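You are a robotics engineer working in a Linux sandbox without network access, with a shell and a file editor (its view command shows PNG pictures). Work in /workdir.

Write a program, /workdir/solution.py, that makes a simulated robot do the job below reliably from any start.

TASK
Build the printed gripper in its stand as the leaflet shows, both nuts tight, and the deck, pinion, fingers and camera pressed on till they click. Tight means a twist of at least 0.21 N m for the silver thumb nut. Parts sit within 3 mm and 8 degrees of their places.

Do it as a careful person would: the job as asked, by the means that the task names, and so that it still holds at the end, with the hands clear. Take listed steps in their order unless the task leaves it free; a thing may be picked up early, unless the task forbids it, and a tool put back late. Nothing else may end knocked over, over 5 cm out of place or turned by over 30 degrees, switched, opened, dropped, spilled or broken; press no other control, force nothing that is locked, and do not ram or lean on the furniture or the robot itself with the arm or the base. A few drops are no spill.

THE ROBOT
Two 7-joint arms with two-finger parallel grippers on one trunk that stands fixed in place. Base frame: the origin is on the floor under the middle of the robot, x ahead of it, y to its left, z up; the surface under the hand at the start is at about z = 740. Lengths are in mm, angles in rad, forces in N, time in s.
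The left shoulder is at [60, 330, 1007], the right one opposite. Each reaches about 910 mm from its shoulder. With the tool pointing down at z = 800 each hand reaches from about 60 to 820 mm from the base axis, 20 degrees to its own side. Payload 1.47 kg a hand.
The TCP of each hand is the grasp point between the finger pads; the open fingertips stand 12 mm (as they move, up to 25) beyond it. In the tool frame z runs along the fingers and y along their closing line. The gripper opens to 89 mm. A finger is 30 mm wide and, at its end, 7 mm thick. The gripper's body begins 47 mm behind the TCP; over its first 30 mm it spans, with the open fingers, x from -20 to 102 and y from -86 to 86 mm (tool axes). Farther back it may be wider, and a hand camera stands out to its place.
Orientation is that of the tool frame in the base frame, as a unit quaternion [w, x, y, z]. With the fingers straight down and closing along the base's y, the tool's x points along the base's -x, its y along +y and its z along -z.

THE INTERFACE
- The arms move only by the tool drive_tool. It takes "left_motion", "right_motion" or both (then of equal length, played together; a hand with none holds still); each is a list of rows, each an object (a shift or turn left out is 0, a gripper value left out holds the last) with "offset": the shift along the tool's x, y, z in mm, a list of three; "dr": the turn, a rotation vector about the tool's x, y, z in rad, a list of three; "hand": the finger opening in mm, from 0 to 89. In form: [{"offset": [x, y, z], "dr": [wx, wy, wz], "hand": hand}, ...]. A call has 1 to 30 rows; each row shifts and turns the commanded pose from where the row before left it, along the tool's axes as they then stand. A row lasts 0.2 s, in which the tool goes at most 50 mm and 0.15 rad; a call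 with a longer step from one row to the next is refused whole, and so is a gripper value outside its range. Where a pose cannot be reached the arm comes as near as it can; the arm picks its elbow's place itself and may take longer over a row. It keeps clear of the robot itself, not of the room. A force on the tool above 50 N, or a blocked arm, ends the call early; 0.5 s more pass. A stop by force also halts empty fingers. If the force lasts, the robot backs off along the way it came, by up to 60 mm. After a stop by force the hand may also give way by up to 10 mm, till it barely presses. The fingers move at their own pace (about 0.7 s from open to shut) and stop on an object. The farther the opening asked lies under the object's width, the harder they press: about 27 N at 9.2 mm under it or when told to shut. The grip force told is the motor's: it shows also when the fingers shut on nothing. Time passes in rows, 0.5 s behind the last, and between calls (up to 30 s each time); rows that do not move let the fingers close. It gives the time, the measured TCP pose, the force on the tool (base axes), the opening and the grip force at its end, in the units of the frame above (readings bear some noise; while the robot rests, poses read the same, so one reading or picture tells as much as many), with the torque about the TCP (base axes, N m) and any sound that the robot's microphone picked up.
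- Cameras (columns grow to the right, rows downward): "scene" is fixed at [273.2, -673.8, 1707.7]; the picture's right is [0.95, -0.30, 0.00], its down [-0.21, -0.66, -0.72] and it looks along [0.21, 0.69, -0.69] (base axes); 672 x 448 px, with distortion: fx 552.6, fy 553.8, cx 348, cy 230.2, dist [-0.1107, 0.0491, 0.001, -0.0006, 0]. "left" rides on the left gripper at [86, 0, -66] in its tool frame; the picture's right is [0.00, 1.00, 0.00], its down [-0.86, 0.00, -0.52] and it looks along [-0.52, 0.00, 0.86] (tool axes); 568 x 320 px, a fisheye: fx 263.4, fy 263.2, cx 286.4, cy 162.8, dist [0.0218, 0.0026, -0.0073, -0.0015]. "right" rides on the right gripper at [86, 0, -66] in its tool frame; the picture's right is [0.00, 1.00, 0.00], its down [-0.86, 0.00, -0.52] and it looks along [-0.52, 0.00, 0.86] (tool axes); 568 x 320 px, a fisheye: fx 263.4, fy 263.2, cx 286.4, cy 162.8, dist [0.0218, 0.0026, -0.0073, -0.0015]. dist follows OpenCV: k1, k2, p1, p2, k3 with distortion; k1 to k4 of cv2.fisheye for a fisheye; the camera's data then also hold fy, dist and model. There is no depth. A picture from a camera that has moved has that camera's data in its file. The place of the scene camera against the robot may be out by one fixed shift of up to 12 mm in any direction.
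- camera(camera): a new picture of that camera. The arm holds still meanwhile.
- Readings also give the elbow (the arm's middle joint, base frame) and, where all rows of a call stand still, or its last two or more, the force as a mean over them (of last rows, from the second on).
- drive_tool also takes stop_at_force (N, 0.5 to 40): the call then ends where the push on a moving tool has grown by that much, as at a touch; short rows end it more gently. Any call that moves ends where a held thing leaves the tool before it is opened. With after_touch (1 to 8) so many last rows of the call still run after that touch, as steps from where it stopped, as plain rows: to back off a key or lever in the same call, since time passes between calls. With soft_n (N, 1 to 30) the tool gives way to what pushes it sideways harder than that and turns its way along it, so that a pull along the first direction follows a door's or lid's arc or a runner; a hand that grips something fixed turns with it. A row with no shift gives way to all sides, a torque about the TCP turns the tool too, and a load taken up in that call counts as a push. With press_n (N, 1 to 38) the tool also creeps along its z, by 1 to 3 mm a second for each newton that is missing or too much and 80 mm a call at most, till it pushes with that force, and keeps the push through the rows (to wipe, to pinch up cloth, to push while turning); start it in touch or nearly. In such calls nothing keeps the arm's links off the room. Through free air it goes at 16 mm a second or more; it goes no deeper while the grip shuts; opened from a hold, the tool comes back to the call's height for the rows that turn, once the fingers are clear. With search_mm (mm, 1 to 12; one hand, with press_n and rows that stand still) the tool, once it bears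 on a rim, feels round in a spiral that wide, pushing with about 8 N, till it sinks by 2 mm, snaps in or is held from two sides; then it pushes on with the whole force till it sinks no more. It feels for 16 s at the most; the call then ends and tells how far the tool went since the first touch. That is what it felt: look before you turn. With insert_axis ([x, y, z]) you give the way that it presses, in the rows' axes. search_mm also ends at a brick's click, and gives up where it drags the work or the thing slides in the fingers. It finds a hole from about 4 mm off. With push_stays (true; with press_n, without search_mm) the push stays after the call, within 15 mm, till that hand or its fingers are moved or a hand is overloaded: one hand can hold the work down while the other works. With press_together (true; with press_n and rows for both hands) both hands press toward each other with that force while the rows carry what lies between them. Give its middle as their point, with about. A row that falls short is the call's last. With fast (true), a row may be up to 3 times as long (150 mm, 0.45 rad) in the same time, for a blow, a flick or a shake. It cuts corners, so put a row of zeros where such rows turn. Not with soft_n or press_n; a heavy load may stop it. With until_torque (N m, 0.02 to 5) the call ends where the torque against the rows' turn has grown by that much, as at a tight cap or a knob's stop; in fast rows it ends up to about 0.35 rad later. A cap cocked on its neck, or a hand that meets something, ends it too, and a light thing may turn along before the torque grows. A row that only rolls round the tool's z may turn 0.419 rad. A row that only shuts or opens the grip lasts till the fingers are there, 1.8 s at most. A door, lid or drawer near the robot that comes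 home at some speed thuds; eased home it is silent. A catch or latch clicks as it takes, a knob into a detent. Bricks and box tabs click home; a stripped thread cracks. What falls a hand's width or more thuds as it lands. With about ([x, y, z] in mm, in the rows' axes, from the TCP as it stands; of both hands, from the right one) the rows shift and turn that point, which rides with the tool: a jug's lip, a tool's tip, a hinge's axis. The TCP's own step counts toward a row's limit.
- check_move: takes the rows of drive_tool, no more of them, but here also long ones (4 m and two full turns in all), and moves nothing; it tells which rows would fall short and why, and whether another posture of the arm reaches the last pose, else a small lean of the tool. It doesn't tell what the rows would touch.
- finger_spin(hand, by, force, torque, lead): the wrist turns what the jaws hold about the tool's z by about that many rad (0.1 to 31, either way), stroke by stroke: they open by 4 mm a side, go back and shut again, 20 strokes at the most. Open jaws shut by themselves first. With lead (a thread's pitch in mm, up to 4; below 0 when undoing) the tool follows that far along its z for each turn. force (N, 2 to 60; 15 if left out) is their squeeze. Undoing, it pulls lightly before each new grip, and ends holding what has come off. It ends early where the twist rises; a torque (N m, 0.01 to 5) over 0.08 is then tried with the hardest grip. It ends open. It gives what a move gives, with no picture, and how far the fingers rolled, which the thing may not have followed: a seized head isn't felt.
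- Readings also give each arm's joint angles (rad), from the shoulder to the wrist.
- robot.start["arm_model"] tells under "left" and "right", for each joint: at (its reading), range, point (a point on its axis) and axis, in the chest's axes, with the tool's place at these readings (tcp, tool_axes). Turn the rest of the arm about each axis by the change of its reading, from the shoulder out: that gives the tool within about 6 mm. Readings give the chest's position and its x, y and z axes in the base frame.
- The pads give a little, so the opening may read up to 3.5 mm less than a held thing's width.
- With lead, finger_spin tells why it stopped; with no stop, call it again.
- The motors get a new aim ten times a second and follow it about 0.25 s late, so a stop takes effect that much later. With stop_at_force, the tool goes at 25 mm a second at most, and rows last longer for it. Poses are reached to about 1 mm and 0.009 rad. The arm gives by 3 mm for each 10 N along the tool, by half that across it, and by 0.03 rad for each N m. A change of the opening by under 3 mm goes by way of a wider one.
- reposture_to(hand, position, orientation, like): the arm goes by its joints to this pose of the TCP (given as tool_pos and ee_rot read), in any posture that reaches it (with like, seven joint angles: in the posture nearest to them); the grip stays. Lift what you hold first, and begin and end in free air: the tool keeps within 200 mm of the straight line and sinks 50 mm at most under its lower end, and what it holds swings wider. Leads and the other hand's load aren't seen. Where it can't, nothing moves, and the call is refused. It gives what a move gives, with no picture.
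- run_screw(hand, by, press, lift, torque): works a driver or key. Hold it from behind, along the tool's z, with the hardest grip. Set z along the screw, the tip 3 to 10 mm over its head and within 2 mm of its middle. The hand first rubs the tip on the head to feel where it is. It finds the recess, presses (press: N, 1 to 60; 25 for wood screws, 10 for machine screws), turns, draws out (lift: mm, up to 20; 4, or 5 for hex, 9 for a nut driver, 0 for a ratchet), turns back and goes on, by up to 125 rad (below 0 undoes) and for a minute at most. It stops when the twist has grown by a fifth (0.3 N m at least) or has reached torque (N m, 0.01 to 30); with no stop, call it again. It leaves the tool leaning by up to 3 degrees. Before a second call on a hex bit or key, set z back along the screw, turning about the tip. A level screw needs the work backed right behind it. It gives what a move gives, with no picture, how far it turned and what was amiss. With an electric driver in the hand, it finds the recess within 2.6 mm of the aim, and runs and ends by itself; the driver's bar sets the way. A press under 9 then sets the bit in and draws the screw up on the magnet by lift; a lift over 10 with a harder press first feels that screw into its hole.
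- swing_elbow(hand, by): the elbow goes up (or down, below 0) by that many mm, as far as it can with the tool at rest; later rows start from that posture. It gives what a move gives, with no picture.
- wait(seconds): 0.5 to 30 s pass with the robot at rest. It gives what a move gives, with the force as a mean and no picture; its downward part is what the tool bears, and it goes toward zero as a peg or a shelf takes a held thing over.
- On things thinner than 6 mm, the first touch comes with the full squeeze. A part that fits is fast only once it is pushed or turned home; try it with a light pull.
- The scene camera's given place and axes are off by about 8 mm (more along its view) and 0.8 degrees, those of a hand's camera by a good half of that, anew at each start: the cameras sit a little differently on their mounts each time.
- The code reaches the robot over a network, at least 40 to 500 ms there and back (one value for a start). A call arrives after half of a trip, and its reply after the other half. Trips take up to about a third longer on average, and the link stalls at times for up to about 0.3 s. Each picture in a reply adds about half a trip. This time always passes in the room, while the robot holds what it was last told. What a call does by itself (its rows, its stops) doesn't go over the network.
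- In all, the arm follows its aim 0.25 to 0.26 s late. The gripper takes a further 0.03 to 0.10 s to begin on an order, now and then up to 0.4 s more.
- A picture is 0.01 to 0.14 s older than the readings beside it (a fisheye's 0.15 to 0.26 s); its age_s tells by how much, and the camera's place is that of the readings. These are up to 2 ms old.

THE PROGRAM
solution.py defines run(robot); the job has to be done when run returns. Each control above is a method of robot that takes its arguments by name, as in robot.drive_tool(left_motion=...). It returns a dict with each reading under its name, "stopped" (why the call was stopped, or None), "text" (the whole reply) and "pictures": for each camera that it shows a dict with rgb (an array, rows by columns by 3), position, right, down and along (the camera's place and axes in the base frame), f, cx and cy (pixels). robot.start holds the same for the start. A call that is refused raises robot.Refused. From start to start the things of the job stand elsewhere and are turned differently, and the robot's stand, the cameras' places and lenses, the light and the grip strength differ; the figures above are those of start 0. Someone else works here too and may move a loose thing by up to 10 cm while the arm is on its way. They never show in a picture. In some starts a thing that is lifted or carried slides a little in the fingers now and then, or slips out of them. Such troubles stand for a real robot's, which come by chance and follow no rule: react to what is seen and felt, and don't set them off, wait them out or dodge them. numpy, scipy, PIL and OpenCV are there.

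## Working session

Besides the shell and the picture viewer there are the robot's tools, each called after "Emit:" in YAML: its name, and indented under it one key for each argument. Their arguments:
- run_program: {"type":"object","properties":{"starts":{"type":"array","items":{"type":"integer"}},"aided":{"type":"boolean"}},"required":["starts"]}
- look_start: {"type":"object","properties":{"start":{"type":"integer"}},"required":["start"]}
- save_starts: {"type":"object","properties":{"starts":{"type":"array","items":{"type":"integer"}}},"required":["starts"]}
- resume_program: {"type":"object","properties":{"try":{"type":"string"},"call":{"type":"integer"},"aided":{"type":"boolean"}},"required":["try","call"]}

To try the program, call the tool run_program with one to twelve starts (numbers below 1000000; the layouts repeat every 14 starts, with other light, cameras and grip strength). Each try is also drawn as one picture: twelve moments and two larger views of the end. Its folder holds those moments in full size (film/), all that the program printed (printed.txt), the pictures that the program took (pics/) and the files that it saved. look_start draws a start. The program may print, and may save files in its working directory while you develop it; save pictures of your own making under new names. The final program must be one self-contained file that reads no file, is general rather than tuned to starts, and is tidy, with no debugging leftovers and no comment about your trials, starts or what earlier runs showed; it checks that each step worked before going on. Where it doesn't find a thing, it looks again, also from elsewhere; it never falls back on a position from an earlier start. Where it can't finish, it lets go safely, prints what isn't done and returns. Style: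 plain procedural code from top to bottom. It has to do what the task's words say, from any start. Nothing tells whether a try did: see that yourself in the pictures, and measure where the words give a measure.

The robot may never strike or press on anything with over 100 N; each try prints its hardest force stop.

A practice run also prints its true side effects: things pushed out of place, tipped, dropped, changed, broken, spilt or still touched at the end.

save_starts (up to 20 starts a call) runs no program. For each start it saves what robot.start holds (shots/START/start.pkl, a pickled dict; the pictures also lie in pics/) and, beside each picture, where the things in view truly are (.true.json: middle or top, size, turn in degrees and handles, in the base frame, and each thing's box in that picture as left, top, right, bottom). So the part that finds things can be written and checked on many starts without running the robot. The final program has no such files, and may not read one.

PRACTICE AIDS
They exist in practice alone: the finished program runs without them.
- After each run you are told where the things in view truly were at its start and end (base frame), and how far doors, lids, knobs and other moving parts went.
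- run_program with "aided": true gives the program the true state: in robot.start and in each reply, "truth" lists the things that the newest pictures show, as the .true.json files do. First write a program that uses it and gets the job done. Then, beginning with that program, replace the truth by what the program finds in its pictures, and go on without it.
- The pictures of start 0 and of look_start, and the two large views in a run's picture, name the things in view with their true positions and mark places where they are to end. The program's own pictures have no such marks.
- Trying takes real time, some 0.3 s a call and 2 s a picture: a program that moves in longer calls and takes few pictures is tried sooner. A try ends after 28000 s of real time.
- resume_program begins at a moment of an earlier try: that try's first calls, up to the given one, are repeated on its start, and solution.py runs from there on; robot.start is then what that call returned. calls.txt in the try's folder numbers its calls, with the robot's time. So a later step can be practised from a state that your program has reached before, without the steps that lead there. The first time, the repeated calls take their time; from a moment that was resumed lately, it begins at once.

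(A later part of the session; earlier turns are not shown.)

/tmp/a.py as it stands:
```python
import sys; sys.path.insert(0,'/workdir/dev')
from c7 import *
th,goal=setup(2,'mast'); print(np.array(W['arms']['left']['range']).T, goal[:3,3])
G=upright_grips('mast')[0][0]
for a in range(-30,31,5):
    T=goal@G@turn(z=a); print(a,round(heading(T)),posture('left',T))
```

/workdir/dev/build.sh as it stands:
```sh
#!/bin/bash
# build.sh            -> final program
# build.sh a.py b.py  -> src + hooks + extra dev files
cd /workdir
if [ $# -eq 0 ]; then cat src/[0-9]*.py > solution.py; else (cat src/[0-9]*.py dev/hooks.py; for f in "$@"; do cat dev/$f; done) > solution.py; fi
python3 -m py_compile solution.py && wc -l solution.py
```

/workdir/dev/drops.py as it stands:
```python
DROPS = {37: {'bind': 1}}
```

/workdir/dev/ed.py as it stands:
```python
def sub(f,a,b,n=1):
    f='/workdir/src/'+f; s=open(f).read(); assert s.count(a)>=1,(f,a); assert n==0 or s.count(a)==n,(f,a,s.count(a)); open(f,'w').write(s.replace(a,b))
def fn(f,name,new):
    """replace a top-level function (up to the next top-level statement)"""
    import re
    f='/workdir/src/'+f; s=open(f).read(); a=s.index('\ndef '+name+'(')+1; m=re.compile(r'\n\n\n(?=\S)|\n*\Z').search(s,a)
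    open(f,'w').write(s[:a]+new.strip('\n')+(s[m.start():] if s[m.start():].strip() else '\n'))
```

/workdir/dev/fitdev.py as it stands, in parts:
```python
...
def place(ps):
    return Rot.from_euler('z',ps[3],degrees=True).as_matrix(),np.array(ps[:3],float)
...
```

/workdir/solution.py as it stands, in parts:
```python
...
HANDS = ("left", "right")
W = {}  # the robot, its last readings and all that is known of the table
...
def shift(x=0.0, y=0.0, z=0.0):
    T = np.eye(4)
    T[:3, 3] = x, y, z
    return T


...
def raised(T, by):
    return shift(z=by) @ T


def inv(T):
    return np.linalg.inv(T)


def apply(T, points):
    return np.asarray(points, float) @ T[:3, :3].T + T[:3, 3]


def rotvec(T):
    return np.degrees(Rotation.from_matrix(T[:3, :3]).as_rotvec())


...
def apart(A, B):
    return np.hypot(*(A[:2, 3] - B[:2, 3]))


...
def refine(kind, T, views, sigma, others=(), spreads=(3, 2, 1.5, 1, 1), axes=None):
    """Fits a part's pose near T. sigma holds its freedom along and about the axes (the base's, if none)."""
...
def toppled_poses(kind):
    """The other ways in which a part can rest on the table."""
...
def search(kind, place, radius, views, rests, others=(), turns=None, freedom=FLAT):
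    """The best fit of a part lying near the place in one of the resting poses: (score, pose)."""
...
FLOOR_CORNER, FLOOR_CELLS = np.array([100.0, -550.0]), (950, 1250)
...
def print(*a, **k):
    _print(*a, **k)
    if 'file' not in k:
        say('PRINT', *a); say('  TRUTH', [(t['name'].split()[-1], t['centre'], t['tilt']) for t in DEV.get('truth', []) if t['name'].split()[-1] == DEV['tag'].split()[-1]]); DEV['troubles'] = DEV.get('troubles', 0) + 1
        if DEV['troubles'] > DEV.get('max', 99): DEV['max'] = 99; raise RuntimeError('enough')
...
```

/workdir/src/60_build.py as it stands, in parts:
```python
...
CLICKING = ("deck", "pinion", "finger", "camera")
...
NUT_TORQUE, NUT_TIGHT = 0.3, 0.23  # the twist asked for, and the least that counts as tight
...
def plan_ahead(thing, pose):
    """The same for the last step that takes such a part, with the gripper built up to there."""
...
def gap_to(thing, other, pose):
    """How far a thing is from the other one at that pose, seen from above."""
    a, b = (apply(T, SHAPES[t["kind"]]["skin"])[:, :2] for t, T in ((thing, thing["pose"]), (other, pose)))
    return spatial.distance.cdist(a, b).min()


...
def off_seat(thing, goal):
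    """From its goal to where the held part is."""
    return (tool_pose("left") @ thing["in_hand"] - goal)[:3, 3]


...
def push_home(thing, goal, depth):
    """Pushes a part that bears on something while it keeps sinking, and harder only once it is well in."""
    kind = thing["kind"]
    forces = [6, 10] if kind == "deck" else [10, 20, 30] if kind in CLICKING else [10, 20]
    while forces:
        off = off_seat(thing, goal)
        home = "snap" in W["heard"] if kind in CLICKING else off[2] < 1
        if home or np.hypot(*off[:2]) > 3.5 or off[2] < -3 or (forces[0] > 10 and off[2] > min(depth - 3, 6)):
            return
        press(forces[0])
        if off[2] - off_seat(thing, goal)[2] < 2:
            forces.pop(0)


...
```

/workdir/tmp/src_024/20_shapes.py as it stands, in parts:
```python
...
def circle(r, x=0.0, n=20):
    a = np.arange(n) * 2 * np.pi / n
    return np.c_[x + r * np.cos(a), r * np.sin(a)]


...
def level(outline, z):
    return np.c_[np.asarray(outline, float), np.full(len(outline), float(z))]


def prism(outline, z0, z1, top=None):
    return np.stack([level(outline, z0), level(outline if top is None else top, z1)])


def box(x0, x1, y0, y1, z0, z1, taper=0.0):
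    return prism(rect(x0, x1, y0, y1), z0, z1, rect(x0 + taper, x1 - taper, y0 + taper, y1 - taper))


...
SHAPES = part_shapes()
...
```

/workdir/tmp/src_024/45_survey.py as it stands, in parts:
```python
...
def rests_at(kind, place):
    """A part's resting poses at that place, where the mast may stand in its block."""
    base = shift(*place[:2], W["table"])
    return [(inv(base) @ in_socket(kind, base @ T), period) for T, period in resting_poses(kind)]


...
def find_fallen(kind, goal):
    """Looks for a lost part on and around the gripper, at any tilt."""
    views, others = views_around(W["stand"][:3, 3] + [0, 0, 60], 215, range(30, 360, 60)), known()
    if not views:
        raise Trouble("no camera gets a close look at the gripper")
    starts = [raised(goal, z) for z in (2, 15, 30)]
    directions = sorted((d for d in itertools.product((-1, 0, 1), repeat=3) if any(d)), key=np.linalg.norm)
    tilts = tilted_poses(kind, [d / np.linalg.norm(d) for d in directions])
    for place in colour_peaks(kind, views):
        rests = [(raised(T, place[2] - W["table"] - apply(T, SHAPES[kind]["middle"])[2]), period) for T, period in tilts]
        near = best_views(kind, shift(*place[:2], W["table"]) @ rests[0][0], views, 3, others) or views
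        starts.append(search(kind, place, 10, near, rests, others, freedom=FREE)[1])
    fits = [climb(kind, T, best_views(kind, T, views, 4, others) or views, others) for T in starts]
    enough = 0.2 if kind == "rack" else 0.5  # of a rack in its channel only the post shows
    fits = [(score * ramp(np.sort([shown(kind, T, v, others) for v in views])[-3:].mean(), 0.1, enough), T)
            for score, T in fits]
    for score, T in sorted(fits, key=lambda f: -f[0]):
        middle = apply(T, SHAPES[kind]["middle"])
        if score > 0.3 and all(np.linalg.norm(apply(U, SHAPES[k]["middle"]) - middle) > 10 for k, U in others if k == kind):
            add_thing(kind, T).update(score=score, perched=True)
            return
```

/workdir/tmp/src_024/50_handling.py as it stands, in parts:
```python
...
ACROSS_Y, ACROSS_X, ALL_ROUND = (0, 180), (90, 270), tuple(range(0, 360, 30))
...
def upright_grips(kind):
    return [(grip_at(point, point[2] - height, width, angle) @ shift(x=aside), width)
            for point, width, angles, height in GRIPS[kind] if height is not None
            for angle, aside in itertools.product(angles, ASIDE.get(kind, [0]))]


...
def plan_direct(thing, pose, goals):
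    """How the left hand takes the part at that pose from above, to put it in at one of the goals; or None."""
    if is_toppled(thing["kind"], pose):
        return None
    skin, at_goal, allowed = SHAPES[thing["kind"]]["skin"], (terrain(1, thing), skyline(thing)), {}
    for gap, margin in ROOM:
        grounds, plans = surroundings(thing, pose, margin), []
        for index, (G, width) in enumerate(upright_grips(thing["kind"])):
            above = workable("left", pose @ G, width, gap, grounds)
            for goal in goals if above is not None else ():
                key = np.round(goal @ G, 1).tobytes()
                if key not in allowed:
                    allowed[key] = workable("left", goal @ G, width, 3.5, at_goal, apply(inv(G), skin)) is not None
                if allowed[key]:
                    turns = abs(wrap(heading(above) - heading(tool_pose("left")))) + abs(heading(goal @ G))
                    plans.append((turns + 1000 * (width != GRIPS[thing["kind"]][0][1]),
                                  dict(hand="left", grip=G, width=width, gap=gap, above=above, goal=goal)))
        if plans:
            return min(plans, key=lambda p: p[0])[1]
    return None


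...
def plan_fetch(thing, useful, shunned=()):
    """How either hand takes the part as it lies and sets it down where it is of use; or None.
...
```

```bash
cd /workdir; cat src/30_vision.py src/35_find.py
```

```text
# ---------------------------------------------------------------- pictures

MOUNT = shift(86.4, 0, -66) @ turn(y=-31.08) @ turn(z=90)  # a hand camera's nominal pose in its tool's frame


def as_view(hand, picture):
    """A hand camera's picture, with the camera's nominal pose and the tool's pose."""
    u, _, vt = np.linalg.svd(np.array([picture[k] for k in ("right", "down", "along")], float).T)
    nominal = shift(*picture["position"])
    nominal[:3, :3] = u @ vt
    return dict(hand=hand, nominal=nominal, tool=nominal @ inv(MOUNT), opening=opening_of(hand), rgb=picture["rgb"],
                tone=np.sqrt(picture["rgb"].astype(np.float32) * 255), focal=np.array([picture["f"], picture["fy"]]),
                centre=np.array([picture["cx"], picture["cy"]]), dist=np.array(picture["dist"], float))


def camera_pose(view):
    return view["nominal"] @ W["camera_error"][view["hand"]]


def pixels(view, points):
    """Where points in the camera's frame show in its fisheye picture."""
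    r = np.hypot(points[..., 0], points[..., 1]) + 1e-9
    angle = np.minimum(np.arctan2(r, points[..., 2]), 1.5)
    scale = angle * np.polyval(np.r_[view["dist"][::-1], 1], angle * angle) / r
    return points[..., :2] * scale[..., None] * view["focal"] + view["centre"]


def in_picture(view, uv, border=4):
    h, w = view["rgb"].shape[:2]
    return ((np.abs(uv[..., 0] - w / 2) < w / 2 - border) & (np.abs(uv[..., 1] - h / 2) < h / 2 - border)
            & (np.linalg.norm((uv - view["centre"]) / view["focal"], axis=-1) < 1.0))


def sample(image, uv):
    """The image's values at the given pixels, which may be in an array of any shape."""
    flat = uv.reshape(-1, 2).astype(np.float32)
    padded = np.resize(flat, (len(flat) // 1000 + 1, 1000, 2))
    values = cv2.remap(image, padded, None, cv2.INTER_LINEAR, borderMode=cv2.BORDER_REPLICATE)
    return values.reshape((-1,) + image.shape[2:])[:len(flat)].reshape(uv.shape[:-1] + image.shape[2:])


def hidden(hulls, points, eye, margin=-0.05):
    """Which points have one of the convex hulls between them and the eye."""
    rays = eye - points
    covered = np.zeros(len(points), bool)
    for normals, offsets in hulls:
        rate = rays @ normals.T
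        t = (offsets + margin - points @ normals.T) / np.where(np.abs(rate) < 1e-9, 1e-9, rate)
        covered |= np.maximum(np.where(rate < 0, t, -1).max(1), 1e-3) < np.where(rate >= 0, t, 1).min(1)
    return covered


def behind(view, T, points, others=()):
    """Which points of a thing at T are out of the picture, or behind the fingers or other things."""
    eye, world = camera_pose(view)[:3, 3], apply(T, points)
    covered = ~in_picture(view, pixels(view, apply(inv(camera_pose(view)), world)))
    if "fingers" not in view:
        view["fingers"] = [faces(s) for s in hand_solids(view["opening"])[5:]]
    back = inv(view["tool"])
    covered |= hidden(view["fingers"], apply(back, world), apply(back, eye), 0.8)
    for kind, U in others:
        back, other = inv(U), SHAPES[kind]
        local, local_eye = apply(back, world), apply(back, eye)
        ray = local.mean(0) - local_eye
        miss = np.linalg.norm(np.cross(other["middle"] - local_eye, ray)) / np.linalg.norm(ray)
        if miss < (np.linalg.norm(other["size"]) + np.linalg.norm(np.ptp(local, axis=0))) / 2:
            covered |= hidden(other["hulls"], local, local_eye, -0.3)
    return covered


def visible_edges(kind, T, view, others=(), every=1):
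    """Points on the part's edges that the view shows, and the edges' directions, in the part's frame."""
    s = SHAPES[kind]
    eye = apply(inv(T), camera_pose(view)[:3, 3])
    facing1, facing2 = (np.sum((eye - s["points"]) * s[n], axis=1) > 0 for n in ("n1", "n2"))
    k = np.flatnonzero(np.where(s["smooth"], facing1 != facing2, facing1 | facing2))[::every]
    k = k[~hidden(s["hulls"], s["points"][k], eye)]
    k = k[~behind(view, T, s["points"][k], others)] if len(k) else k
    return s["points"][k], s["along"][k]


def edge_pixels(view, to_camera, points, along):
    """The pixels of edge points and the edges' normals in the picture."""
    uv = pixels(view, apply(to_camera, points))
    tangent = pixels(view, apply(to_camera, points + 0.1 * along)) - uv
    return uv, tangent[:, ::-1] * [1, -1] / (np.linalg.norm(tangent, axis=1, keepdims=True) + 1e-9)


def nearest_edges(view, uv, normals, spread):
    """How far along each normal the likeliest edge of the picture lies, and its contrast."""
    s = np.arange(-2 * spread - 1, 2 * spread + 1.01, 0.5)
    across = uv[:, None] + s[:, None] * normals[:, None]
    side = normals[:, None, ::-1] * [1, -1]
    profile = sum(sample(view["tone"], across + k * side) for k in (-1, 0, 1)) / 3
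    slope = np.linalg.norm(profile[:, 2:] - profile[:, :-2], axis=2)
    peak = (slope[:, 1:-1] >= slope[:, 2:]) & (slope[:, 1:-1] > slope[:, :-2])
    merit = np.sqrt(slope[:, 1:-1]) * peak * np.exp(-0.5 * (s[2:-2] / spread) ** 2)
    i, k = np.arange(len(uv)), merit.argmax(1) + 1
    a, b, c = slope[i, k - 1], slope[i, k], slope[i, k + 1]
    return s[k + 1] + 0.25 * (a - c) / np.minimum(a - 2 * b + c, -1e-6), b * (merit.max(1) > 0)


def fit_edges(sights, frames, sigma, spreads):
    """Finds the parameters, each near 0 within its sigma, that put model edges on the pictures' edges.

    sights lists (view, points, along); frames(parameters) gives each one's pose in its camera.
    Returns the parameters and the share of the points that have an edge under them.
    """
    x, sigma = np.zeros(len(sigma)), np.asarray(sigma, float)
    free = np.flatnonzero(sigma)
    support = [np.zeros(1)]
    for spread in spreads:
        H, g, support = np.diag(sigma[free] ** -2.0), -x[free] / sigma[free] ** 2, [np.zeros(1)]
        now, varied = frames(x), [frames(x + 0.01 * np.eye(len(x))[j]) for j in free]
        for i, (view, points, along) in enumerate(sights):
            if len(points) == 0:
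                continue
            uv, normals = edge_pixels(view, now[i], points, along)
            miss, contrast = nearest_edges(view, uv, normals, spread)
            weight = np.clip((contrast - 2) / 15, 0, 1) / (1 + (2 * miss / spread) ** 2) ** 2
            J = np.array([np.sum((pixels(view, apply(f[i], points)) - uv) * normals, axis=1) / 0.01 for f in varied])
            H, g = H + (J * weight) @ J.T, g + J @ (weight * miss)
            support.append(np.clip((contrast - 2) / 6, 0, 1) * np.exp(-0.5 * (miss / 0.7) ** 2))
        x[free] += np.linalg.solve(H, g)
    return x, np.concatenate(support).mean()


def refine(kind, T, views, sigma, others=(), spreads=(3, 2, 1.5, 1, 1), axes=None):
    """Fits a part's pose near T. sigma holds its freedom along and about the axes (the base's, if none)."""
    pivot = shift(*apply(T, SHAPES[kind]["middle"]))
    if axes is not None:
        pivot[:3, :3] = axes[:3, :3]
    rest = inv(pivot) @ T
    sights = [(v,) + visible_edges(kind, T, v, others) for v in views]
    cameras = [inv(camera_pose(v)) @ pivot for v in views]
    x, support = fit_edges(sights, lambda x: [c @ nudge(x) @ rest for c in cameras], sigma, spreads)
    return pivot @ nudge(x) @ rest, support


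# ---------------------------------------------------------------- finding things

# Tints are log(red / green) and log(blue / green), less those of the table's wood.
TINTS = dict(rack=(0.44, -0.58), pinion=(0.0, -0.9), camera=(0.11, 0.7), finger=(0.83, 0.07), mast=(-1.0, 0.25),
             board=(-0.8, -0.19), deck=(-1.0, 0.66))
GREY = np.array([-0.17, 0.25])
# The range of log brightness of the grey things, less that of the wood.
GREYS = dict(tip=(-9, -0.65), case=(-1.5, 0.0), motor=(-9, 9), nut=(-0.6, 9), cover=(0.05, 9), stand=(-9, 9),
             block=(-9, -0.4))
COUNTS = dict(case=1, motor=1, deck=1, pinion=1, rack=2, cover=1, nut=2, finger=2, tip=2, board=1, mast=1, camera=1,
              block=1)
# The turn about its upright axis after which a part looks the same (0 for a round one).
PERIODS = dict(motor=90, pinion=30, cover=180, nut=0, tip=180, mast=90, camera=0, block=180, stand=180)
FLAT, FREE = (5, 5, 0, 0, 0, 10), (5, 5, 5, 10, 10, 10)  # a part's freedom on the table, and anywhere
REST_HEIGHT, SOCKET_HEIGHT = 14.3, 4.0  # of the cover on its rest and of the mast in its block


def ramp(x, x0, x1):
    return np.clip((x - x0) / (x1 - x0), 0, 1)


def tints(view):
    """The picture's tints and brightness, relative to the wood's."""
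    if "tints" not in view:
        log = np.log(cv2.GaussianBlur(view["rgb"].astype(np.float32), (0, 0), 0.6) + 6)
        tint, light = log[..., [0, 2]] - log[..., 1:2], log.mean(2)
        if view["hand"] not in W["wood"]:
            grid = np.mgrid[330:800:8, -150:420:8, W["table"]:W["table"] + 1].reshape(3, -1).T
            grid = grid[~behind(view, np.eye(4), grid)]
            W["wood"][view["hand"]] = np.median(sample(tint, pixels(view, apply(inv(camera_pose(view)), grid))), 0)
        tint = tint - W["wood"][view["hand"]]
        wood = np.linalg.norm(tint, axis=2) < 0.07
        view["tints"] = tint, light - np.median(light[wood] if wood.sum() > 500 else light)
    return view["tints"]


def likeness(view, kind):
    """How much each pixel has the colour of that kind of thing, from 0 to 1."""
    if ("like", kind) not in view:
        tint, light = tints(view)
        if kind == "wood":
            like = ramp(tint @ GREY / (GREY @ GREY), 0.5, 0.3) * ramp(np.linalg.norm(tint, axis=2), 0.35, 0.2)
            like *= ramp(light, -1.3, -0.9)
        else:
            colour = np.array(TINTS.get(kind, GREY))
            share = tint @ colour / (colour @ colour)
            aside = np.abs(tint @ [colour[1], -colour[0]]) / (colour @ colour)
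            if kind in TINTS:
                like = ramp(share, 0.3, 0.55) * ramp(aside / np.maximum(share, 0.3), 0.4, 0.2)
            else:
                like = np.maximum(ramp(share, 0.3, 0.55), ramp(light, -0.9, -1.3)) * ramp(share, 2.2, 1.7)
                like *= ramp(aside, 0.9, 0.55) * ramp(light, GREYS[kind][0] - 0.2, GREYS[kind][0])
                like *= ramp(light, GREYS[kind][1] + 0.2, GREYS[kind][1])
        view["like", kind] = (like * 255).astype(np.uint8)
    return view["like", kind] / np.float32(255)


def silhouette(kind, T, view):
    mask = np.zeros(view["rgb"].shape[:2], np.uint8)
    to_camera = inv(camera_pose(view)) @ T
    for solid in SHAPES[kind]["solids"]:
        corners = solid.reshape(-1, 3)
        uv = pixels(view, apply(to_camera, np.vstack([corners, (corners + np.roll(corners, 1, 0)) / 2])))
        cv2.fillConvexPoly(mask, cv2.convexHull(np.round(uv * 8).astype(np.int32)), 1, shift=3)
    return mask


def shown(kind, T, view, others=()):
    """The share of a part that is in the picture and not behind something else."""
    points = SHAPES[kind]["skin"]
    return 1 - behind(view, T, points[::1 + len(points) // 60], others).mean()


def colour_match(kind, T, view, others=()):
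    """Whether the part's colour fills its outline at T and ends there."""
    like, points = likeness(view, kind), SHAPES[kind]["skin"]
    points = points[~behind(view, T, points, others)]
    if len(points) < 3:
        return 0.0
    inside = sample(like, pixels(view, apply(inv(camera_pose(view)) @ T, points))).mean()
    mask = silhouette(kind, T, view)
    ring = cv2.dilate(mask, np.ones((9, 9))) > cv2.dilate(mask, np.ones((3, 3)))
    return inside * (1 - 0.8 * like[ring].mean()) if ring.any() else 0.0


def laid(kind, tilt):
    """The pose of a part that rests at that tilt, with its middle over the origin."""
    T = tilt @ shift(*-SHAPES[kind]["middle"])
    return raised(T, -apply(T, SHAPES[kind]["corners"])[:, 2].min())


def resting_poses(kind):
    """The ways a part is laid out on the table, each with the period of its turn."""
    T = laid(kind, turn(x=90 * (kind == "board")))
    return [(raised(T, z), PERIODS.get(kind, 360)) for z in (0, REST_HEIGHT)[:1 + (kind == "cover")]]


def tilted_poses(kind, directions):
    """The same with each of these directions of the part pointing down, but for those that look alike."""
    period, poses = PERIODS.get(kind, 360), []
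    for x, y, z in directions:
        around = wrap(np.degrees(np.arctan2(y, x)), period) if period > 30 and abs(z) < 0.999 else 0
        T = laid(kind, turn(y=np.degrees(np.arccos(np.clip(-z, -1, 1)))) @ turn(z=-around))
        if all(U[2, :3] @ (T @ turn(z=a))[2, :3] < 0.99 for U, _ in poses for a in range(0, 360, period or 360)):
            poses.append((T, period if abs(z) > 0.999 else 360))
    return poses


@functools.cache
def toppled_poses(kind):
    """The other ways in which a part can rest on the table."""
    if kind in ("block", "board", "cover"):
        return []
    s, stable = SHAPES[kind], []
    hull = spatial.ConvexHull(s["corners"])
    for plane in hull.equations:
        face = s["corners"][s["corners"] @ plane[:3] + plane[3] > -0.3]
        flat = np.linalg.svd(face - face.mean(0))[2][:2].T
        outline = cv2.convexHull((face @ flat).astype(np.float32))
        margin = cv2.pointPolygonTest(outline, (s["skin"].mean(0) @ flat).tolist(), True)
        if plane[2] > -0.99 and margin > -3.5 and (np.ptp(face[:, 2]) > 6 or cv2.contourArea(outline) > 100):
            stable.append((-margin, *plane[:3]))
    return tilted_poses(kind, [face[1:] for face in sorted(stable)])[:7]


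def edge_maps(view, kind, corner, size, zoom):
    """A shrunk window of the picture: its edges in 8 directions, and its likeness to the kind's colour."""
    M = np.array([[zoom, 0, -zoom * corner[0]], [0, zoom, -zoom * corner[1]]])
    tone, like = (cv2.warpAffine(cv2.GaussianBlur(image, (0, 0), 0.45 / zoom), M, (size, size),
                                 borderMode=cv2.BORDER_REPLICATE) for image in (view["tone"], likeness(view, kind)))
    gx, gy = (cv2.Sobel(tone, cv2.CV_32F, *d) / 8 for d in ((1, 0), (0, 1)))
    full = np.linalg.norm([gx, gy], axis=(0, 3)) + 1e-6
    maps = []
    for a in np.arange(8) * np.pi / 8:
        part = np.linalg.norm(gx * np.cos(a) + gy * np.sin(a), axis=2) / full
        maps.append(cv2.GaussianBlur(ramp(full, 1.5, 10) * part ** 4, (0, 0), 0.8))
    return np.array(maps), like


def search(kind, place, radius, views, rests, others=(), turns=None, freedom=FLAT):
    """The best fit of a part lying near the place in one of the resting poses: (score, pose)."""
    s = SHAPES[kind]
    extent = np.linalg.norm(s["size"]) / 2
    base = shift(place[0], place[1], W["table"])
    middle = apply(base @ rests[0][0], s["middle"])
    windows, step = [], 0.0
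    for view in views:
        to_camera = inv(camera_pose(view))
        uv = pixels(view, apply(to_camera, middle + np.vstack([np.zeros(3), np.eye(3)])))
        scale = np.linalg.norm(uv[1:] - uv[0], axis=1).max()
        zoom = min(1.0, 26 / (extent * scale))
        size = int(2.6 * zoom * scale * (extent + radius)) + 12
        corner = uv[0] - size / 2 / zoom
        windows.append((view, to_camera, corner, zoom, size, (uv[1:3] - uv[0]) * zoom,
                        *edge_maps(view, kind, corner, size, zoom)))
        step += 1.4 / (zoom * scale) / len(views)
    n = int(np.ceil(radius / step))
    moves = np.mgrid[-n:n + 1, -n:n + 1].reshape(2, -1).T * step
    skin, found = s["skin"][::1 + len(s["skin"]) // 40], []
    for index, (rest, period) in enumerate(rests):
        for angle in (np.arange(0, max(period, 1), 7.5) if turns is None else turns):
            T, score = base @ turn(z=angle) @ rest, np.zeros(len(moves))
            for view, to_camera, corner, zoom, size, jacobian, maps, like in windows:
                points, along = visible_edges(kind, T, view, others, 2)
                if len(points) < 8:
                    continue
                uv, normals = edge_pixels(view, to_camera @ T, points, along)
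                bins = np.round(np.arctan2(normals[:, 1], normals[:, 0]) * 8 / np.pi).astype(int) % 8
                uv = np.vstack([uv, pixels(view, apply(to_camera @ T, skin))])
                at = np.clip((uv - corner) * zoom + (moves @ jacobian)[:, None] + 0.5, 0, size - 1).astype(int)
                u, v, k = at[..., 0], at[..., 1], len(bins)
                score += maps[bins, v[:, :k], u[:, :k]].mean(1) * (0.3 + like[v[:, k:], u[:, k:]].mean(1))
            found.append((score.max(), index, angle, shift(*moves[score.argmax()]) @ T))
    tried, best = [], (0.0, base @ rests[0][0])
    coarse = 2 / min(w[3] for w in windows)
    for _, index, angle, T in sorted(found, key=lambda f: -f[0]):
        if len(tried) < 3 + len(rests) // 2 and all(
                i != index or abs(wrap(a - angle, max(rests[index][1], 1))) > 20 for i, a in tried):
            tried.append((index, angle))
            T, _ = refine(kind, T, views, freedom, others, (coarse, max(coarse / 2, 1.5)))
            best = max(best, judge(kind, T, views, others, freedom), key=lambda b: b[0])
    if kind in ("case", "deck"):  # these look nearly the same the other way round
        best = max((judge(kind, best[1] @ turn(z=a), views, others, freedom) for a in (0, 180)), key=lambda b: b[0])
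    return best


def judge(kind, T, views, others=(), freedom=FLAT):
    """Refines a part's pose and scores it by edges and colour: (score, pose)."""
    T, support = refine(kind, T, views, freedom, others, (2, 1.5, 1, 1))
    return support * np.sqrt(np.mean([colour_match(kind, T, v, others) for v in views])), T


def explained(kind, T, view, others=()):
    """The share of the picture's edges within a part's outline that are edges of its shape at T."""
    strength = np.linalg.norm([cv2.Sobel(view["tone"], cv2.CV_32F, *d) / 8 for d in ((1, 0), (0, 1))], axis=(0, 3))
    strength = ramp(strength, 3, 12) * cv2.dilate(silhouette(kind, T, view), np.ones((3, 3)))
    points, along = visible_edges(kind, T, view, others)
    uv = pixels(view, apply(inv(camera_pose(view)) @ T, np.vstack([points + d * along for d in (-0.6, 0, 0.6)])))
    drawn = np.zeros(strength.shape, np.uint8)
    drawn[tuple(np.round(uv[in_picture(view, uv, 2)]).astype(int).T[::-1])] = 1
    return strength[cv2.dilate(drawn, np.ones((3, 3))) > 0].sum() / (strength.sum() + 1)


def table_grid(z=0.0):
    return np.mgrid[240:1000:4, -400:680:4, 0:1][..., 0].transpose(1, 2, 0) + [0, 0, W["table"] + z]


def colour_map(kind, views, z):
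    """The likeness to a kind's colour over the table at the height z, and how many of the views show each cell."""
    grid, total, seen = table_grid(z), 0.0, 0.0
    for view in views:
        if "grid" not in view:
            cells = table_grid(10)[::2, ::2]
            clear = ~behind(view, np.eye(4), cells.reshape(-1, 3)).reshape(cells.shape[:2])
            view["grid"] = ndimage.binary_erosion(clear, border_value=1).repeat(2, 0).repeat(2, 1)
        local = apply(inv(camera_pose(view)), grid)
        weight = view["grid"] * (400 / np.linalg.norm(local, axis=2)) ** 2
        total, seen = total + weight * sample(likeness(view, kind), pixels(view, local)), seen + weight
    return total / np.maximum(seen, 1e-6), seen


def best_views(kind, T, views, count=2, others=()):
    """The views that show a part at T nearest and most fully."""
    merit = [shown(kind, T, v, others) ** 3 / np.linalg.norm(camera_pose(v)[:3, 3] - T[:3, 3]) for v in views]
    return [views[i] for i in np.argsort(merit)[::-1][:count] if merit[i] > 0.4 * max(merit)]


def candidates(kind, views, allowed, count, others=(), toppled=False):
    """Fits of a kind of part at the likeliest blobs of its colour in the allowed cells: [(score, pose)]."""
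    rests = toppled_poses(kind)[::-1] if toppled else resting_poses(kind)
    if not rests:
        return []
    size = np.abs(rests[-1][0][:3, :3]) @ SHAPES[kind]["size"]
    like, _ = colour_map(kind, views, apply(rests[-1][0], SHAPES[kind]["middle"])[2] * (1.3 if kind == "nut" else 0.8))
    width = np.sqrt(size[0] * size[1]) / 4
    blobs = ndimage.gaussian_filter(like, 0.35 * width) - 0.8 * ndimage.gaussian_filter(like, 0.9 * width)
    peaks = np.argwhere((blobs == ndimage.maximum_filter(blobs, int(width) | 1)) & (blobs > 0.03) & allowed)
    found = []
    for i, j in sorted(peaks, key=lambda p: -blobs[tuple(p)])[:count]:
        place = table_grid()[i, j]
        near = best_views(kind, shift(*place) @ rests[-1][0], views)
        if near:
            found.append(search(kind, place, 6 + 0.2 * size[:2].max(), near, rests, others))
    return found
```

```bash
cd /workdir; echo "DROPS = {}" > dev/drops.py; dev/build.sh; python3 - <<'E'
import ast,re,collections
s=open('solution.py').read(); t=ast.parse(s)
loads=collections.Counter(n.id for n in ast.walk(t) if isinstance(n,ast.Name) and isinstance(n.ctx,ast.Load))
tops=[]
for n in t.body:
    if isinstance(n,(ast.FunctionDef,ast.ClassDef)): tops.append(n.name)
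    elif isinstance(n,ast.Assign): tops+=[x.id for g in n.targets for x in ast.walk(g) if isinstance(x,ast.Name)]
    elif isinstance(n,(ast.Import,ast.ImportFrom)): tops+=[a.asname or a.name for a in n.names]
print('unused',[x for x in tops if not loads[x]])
import builtins
for f in [n for n in t.body if isinstance(n,ast.FunctionDef)]:
    st={x.id for x in ast.walk(f) if isinstance(x,ast.Name) and isinstance(x.ctx,ast.Store)}|{a.arg for a in ast.walk(f) if isinstance(a,ast.arg)}|{x.name for x in ast.walk(f) if isinstance(x,(ast.FunctionDef,ast.ExceptHandler))}
    ld={x.id for x in ast.walk(f) if isinstance(x,ast.Name) and isinstance(x.ctx,ast.Load)}
    u=[x for x in st-ld if x and x not in('_',f.name)]; m=[x for x in ld-st if x not in tops and not hasattr(builtins,x)]
    if u or m: print(f.name,'unused',u,'undefined',m)
print(max(map(len,s.split('\n'))), [i+1 for i,l in enumerate(s.split('\n')) if len(l)>122])
print([l for l in s.split('\n') if re.search(r'open\(|pickle|truth|print\(',l)])
E
```

```text
1932 solution.py
unused ['run']
plan_direct unused ['index'] undefined []
free_hands unused ['P'] undefined []
127 [174, 1034, 1120, 1131, 1136, 1470, 1526, 1743, 1835]
['            print(f"{name}: {trouble}")', '            print(f"clearing the hands: {trouble}")', '        print(f"Stopped: {trouble}.")', '    print("Not done: " + ", ".join(undone) + "." if undone else "The gripper is built.")']
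```

```bash
cd /workdir; python3 - <<'E'
import sys; sys.path.insert(0,'dev')
from ed import *
sub('50_handling.py','for index, (G, width) in enumerate(upright_grips(thing["kind"])):','for G, width in upright_grips(thing["kind"]):')
E
dev/build.sh; awk 'length>120 {print NR": "$0}' solution.py
```

```text
1932 solution.py
174:                      box(-71.8, -49.7, -11.7, 11.7, 0, 4.5), box(-36, 36, -30, -22.8, 8, 16), box(-36, 36, 22.8, 30, 8, 16),
206:         camera=shape([prism(circle(13), 0, 18.3), prism(circle(13), 18.3, 20, circle(12)), prism(circle(6.8), 20, 25.6)],
1034:     on_table = (y < W["wall"] - 5) & (x > 260) & (x < W["leaflet"] + np.where(np.abs(y - W["stand"][1, 3]) > 220, 25, -10))
1074:         fits = [search(kind, middle, 14, views, [rest], others) for rest in rests_at(kind, middle) + toppled_poses(kind)]
1111:         rests = [(raised(T, place[2] - W["table"] - apply(T, SHAPES[kind]["middle"])[2]), period) for T, period in tilts]
1120:         if score > 0.3 and all(np.linalg.norm(apply(U, SHAPES[k]["middle"]) - middle) > 10 for k, U in others if k == kind):
1131:              deck=[((x, 0, 11), 54, ACROSS_Y, 4) for x in (41, -41)] + [((x, 0, 11), 54, ACROSS_Y, None) for x in (66, -66)]
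1136:              cover=[((0, 0, 3), 54, ACROSS_Y, 0.8)] + [((x, 0, 3), 54, ACROSS_Y, None) for x in (22, -22, 44, -44, 62, -62)],
1425:     if above is None or apart(expected, thing["pose"]) > 8 or np.linalg.norm(rotvec(inv(expected) @ thing["pose"])) > 20:
1470:     fits = [(0.003 * abs(z), *refine(kind, tool @ shift(z=z) @ inv(tool) @ T, [view], (0, 0.5, 2, 0.5, 0, 0.5), axes=tool))
1526:         board, support = max((refine("board", shift(0, y, z) @ board, [view], (3, 2, 2, 3, 1, 1), spreads=(4, 3, 2, 1.5, 1, 1))
1668:             yield other, plan_fetch(other, lambda P: gap_to(thing, other, P) > gap + 30 and plan_ahead(other, P), [thing])
1743:             if "snap" in W["heard"] or np.hypot(*off[:2]) < 3.5 and -4 < off[2] < (4.5 if thing["kind"] == "deck" else 2.5):
1835:     thing.update(pose=pose if fit >= 0.3 else goal, done=twist >= NUT_TIGHT if kind == "nut" else felt or kind not in CLICKING)
1839:     W.update(robot=robot, read=robot.start, arms=robot.start["arm_model"], chest=np.array(robot.start["chest position"]),
```

```bash
cd /workdir; python3 - <<'E'
import sys; sys.path.insert(0,'dev')
from ed import *
sub('20_shapes.py','''                     box(-71.8, -49.7, -11.7, 11.7, 0, 4.5), box(-36, 36, -30, -22.8, 8, 16), box(-36, 36, 22.8, 30, 8, 16),
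                     box(-36, -28.8, -22.8, 22.8, 8, 16), box(28.8, 36, -22.8, 22.8, 8, 16), prism(key, 8, 16)],''','''                     box(-71.8, -49.7, -11.7, 11.7, 0, 4.5), box(-36, 36, -30, -22.8, 8, 16),
                     box(-36, 36, 22.8, 30, 8, 16), box(-36, -28.8, -22.8, 22.8, 8, 16),
                     box(28.8, 36, -22.8, 22.8, 8, 16), prism(key, 8, 16)],''')
sub('20_shapes.py','''prism(circle(13), 18.3, 20, circle(12)), prism(circle(6.8), 20, 25.6)],
                     [level(circle(4.2, n=12), 0)]),''','''prism(circle(13), 18.3, 20, circle(12)),
                      prism(circle(6.8), 20, 25.6)], [level(circle(4.2, n=12), 0)]),''')
sub('45_survey.py','''    on_table = (y < W["wall"] - 5) & (x > 260) & (x < W["leaflet"] + np.where(np.abs(y - W["stand"][1, 3]) > 220, 25, -10))
''','''    far_edge = W["leaflet"] + np.where(np.abs(y - W["stand"][1, 3]) > 220, 25, -10)
    on_table = (y < W["wall"] - 5) & (x > 260) & (x < far_edge)
''')
sub('45_survey.py','''        fits = [search(kind, middle, 14, views, [rest], others) for rest in rests_at(kind, middle) + toppled_poses(kind)]
''','''        rests = rests_at(kind, middle) + toppled_poses(kind)
        fits = [search(kind, middle, 14, views, [rest], others) for rest in rests]
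''')
sub('45_survey.py','''        rests = [(raised(T, place[2] - W["table"] - apply(T, SHAPES[kind]["middle"])[2]), period) for T, period in tilts]
''','''        height = place[2] - W["table"]
        rests = [(raised(T, height - apply(T, SHAPES[kind]["middle"])[2]), period) for T, period in tilts]
''')
sub('45_survey.py','''    for score, T in sorted(fits, key=lambda f: -f[0]):
        middle = apply(T, SHAPES[kind]["middle"])
        if score > 0.3 and all(np.linalg.norm(apply(U, SHAPES[k]["middle"]) - middle) > 10 for k, U in others if k == kind):
''','''    twins = [apply(U, SHAPES[kind]["middle"]) for k, U in others if k == kind]
    for score, T in sorted(fits, key=lambda f: -f[0]):
        if score > 0.3 and all(np.linalg.norm(apply(T, SHAPES[kind]["middle"]) - twin) > 10 for twin in twins):
''')
sub('50_handling.py','''for x in (41, -41)] + [((x, 0, 11), 54, ACROSS_Y, None) for x in (66, -66)]
''','''for x in (41, -41)]
             + [((x, 0, 11), 54, ACROSS_Y, None) for x in (66, -66)]
''')
sub('50_handling.py','''ACROSS_Y, 0.8)] + [((x, 0, 3)''','''ACROSS_Y, 0.8)]
             + [((x, 0, 3)''')
sub('50_handling.py','''    if above is None or apart(expected, thing["pose"]) > 8 or np.linalg.norm(rotvec(inv(expected) @ thing["pose"])) > 20:
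''','''    turned = np.linalg.norm(rotvec(inv(expected) @ thing["pose"]))
    if above is None or apart(expected, thing["pose"]) > 8 or turned > 20:
''')
sub('50_handling.py','''    fits = [(0.003 * abs(z), *refine(kind, tool @ shift(z=z) @ inv(tool) @ T, [view], (0, 0.5, 2, 0.5, 0, 0.5), axes=tool))
''','''    fits = [(0.003 * abs(z),
             *refine(kind, tool @ shift(z=z) @ inv(tool) @ T, [view], (0, 0.5, 2, 0.5, 0, 0.5), axes=tool))
''')
sub('50_handling.py','''        board, support = max((refine("board", shift(0, y, z) @ board, [view], (3, 2, 2, 3, 1, 1), spreads=(4, 3, 2, 1.5, 1, 1))
                              for y, z in itertools.product((-2, 0, 2), repeat=2)), key=lambda f: f[1])
''','''        fits = [refine("board", shift(0, y, z) @ board, [view], (3, 2, 2, 3, 1, 1), spreads=(4, 3, 2, 1.5, 1, 1))
                for y, z in itertools.product((-2, 0, 2), repeat=2)]
        board, support = max(fits, key=lambda f: f[1])
''')
sub('60_build.py','''            yield other, plan_fetch(other, lambda P: gap_to(thing, other, P) > gap + 30 and plan_ahead(other, P), [thing])
''','''            yield other, plan_fetch(other, lambda P: gap_to(thing, other, P) > gap + 30 and plan_ahead(other, P),
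                                    shunned=[thing])
''')
sub('60_build.py','''            off = off_seat(thing, goal)
            if "snap" in W["heard"] or np.hypot(*off[:2]) < 3.5 and -4 < off[2] < (4.5 if thing["kind"] == "deck" else 2.5):
''','''            off, highest = off_seat(thing, goal), 4.5 if thing["kind"] == "deck" else 2.5
            if "snap" in W["heard"] or np.hypot(*off[:2]) < 3.5 and -4 < off[2] < highest:
''')
sub('60_build.py','''    thing.update(pose=pose if fit >= 0.3 else goal, done=twist >= NUT_TIGHT if kind == "nut" else felt or kind not in CLICKING)
''','''    thing["pose"] = pose if fit >= 0.3 else goal
    thing["done"] = twist >= NUT_TIGHT if kind == "nut" else felt or kind not in CLICKING
''')
sub('60_build.py','''    W.update(robot=robot, read=robot.start, arms=robot.start["arm_model"], chest=np.array(robot.start["chest position"]),
             table=740.0, room=np.full(FLOOR_CELLS, 805.0, np.float32), things=[], built={}, fallen=set(), mistaken=[],
             wood={}, aim={}, heard="", at_work=None, bias={hand: np.zeros(3) for hand in HANDS})
''','''    W.update(robot=robot, read=robot.start, arms=robot.start["arm_model"],
             chest=np.array(robot.start["chest position"]), bias={hand: np.zeros(3) for hand in HANDS},
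             table=740.0, room=np.full(FLOOR_CELLS, 805.0, np.float32), wood={},
             things=[], built={}, fallen=set(), mistaken=[], aim={}, heard="", at_work=None)
''')
E
dev/build.sh; awk 'length>120 {print NR": "$0}' solution.py; cp solution.py tmp/final_026.py; tail -5 solution.py
```

```text
1944 solution.py
    except SETBACKS as trouble:
        print(f"Stopped: {trouble}.")
    clear_hands()
    undone = [name for name, *_ in STEPS if not W["built"].get(name, {}).get("done")]
    print("Not done: " + ", ".join(undone) + "." if undone else "The gripper is built.")
```

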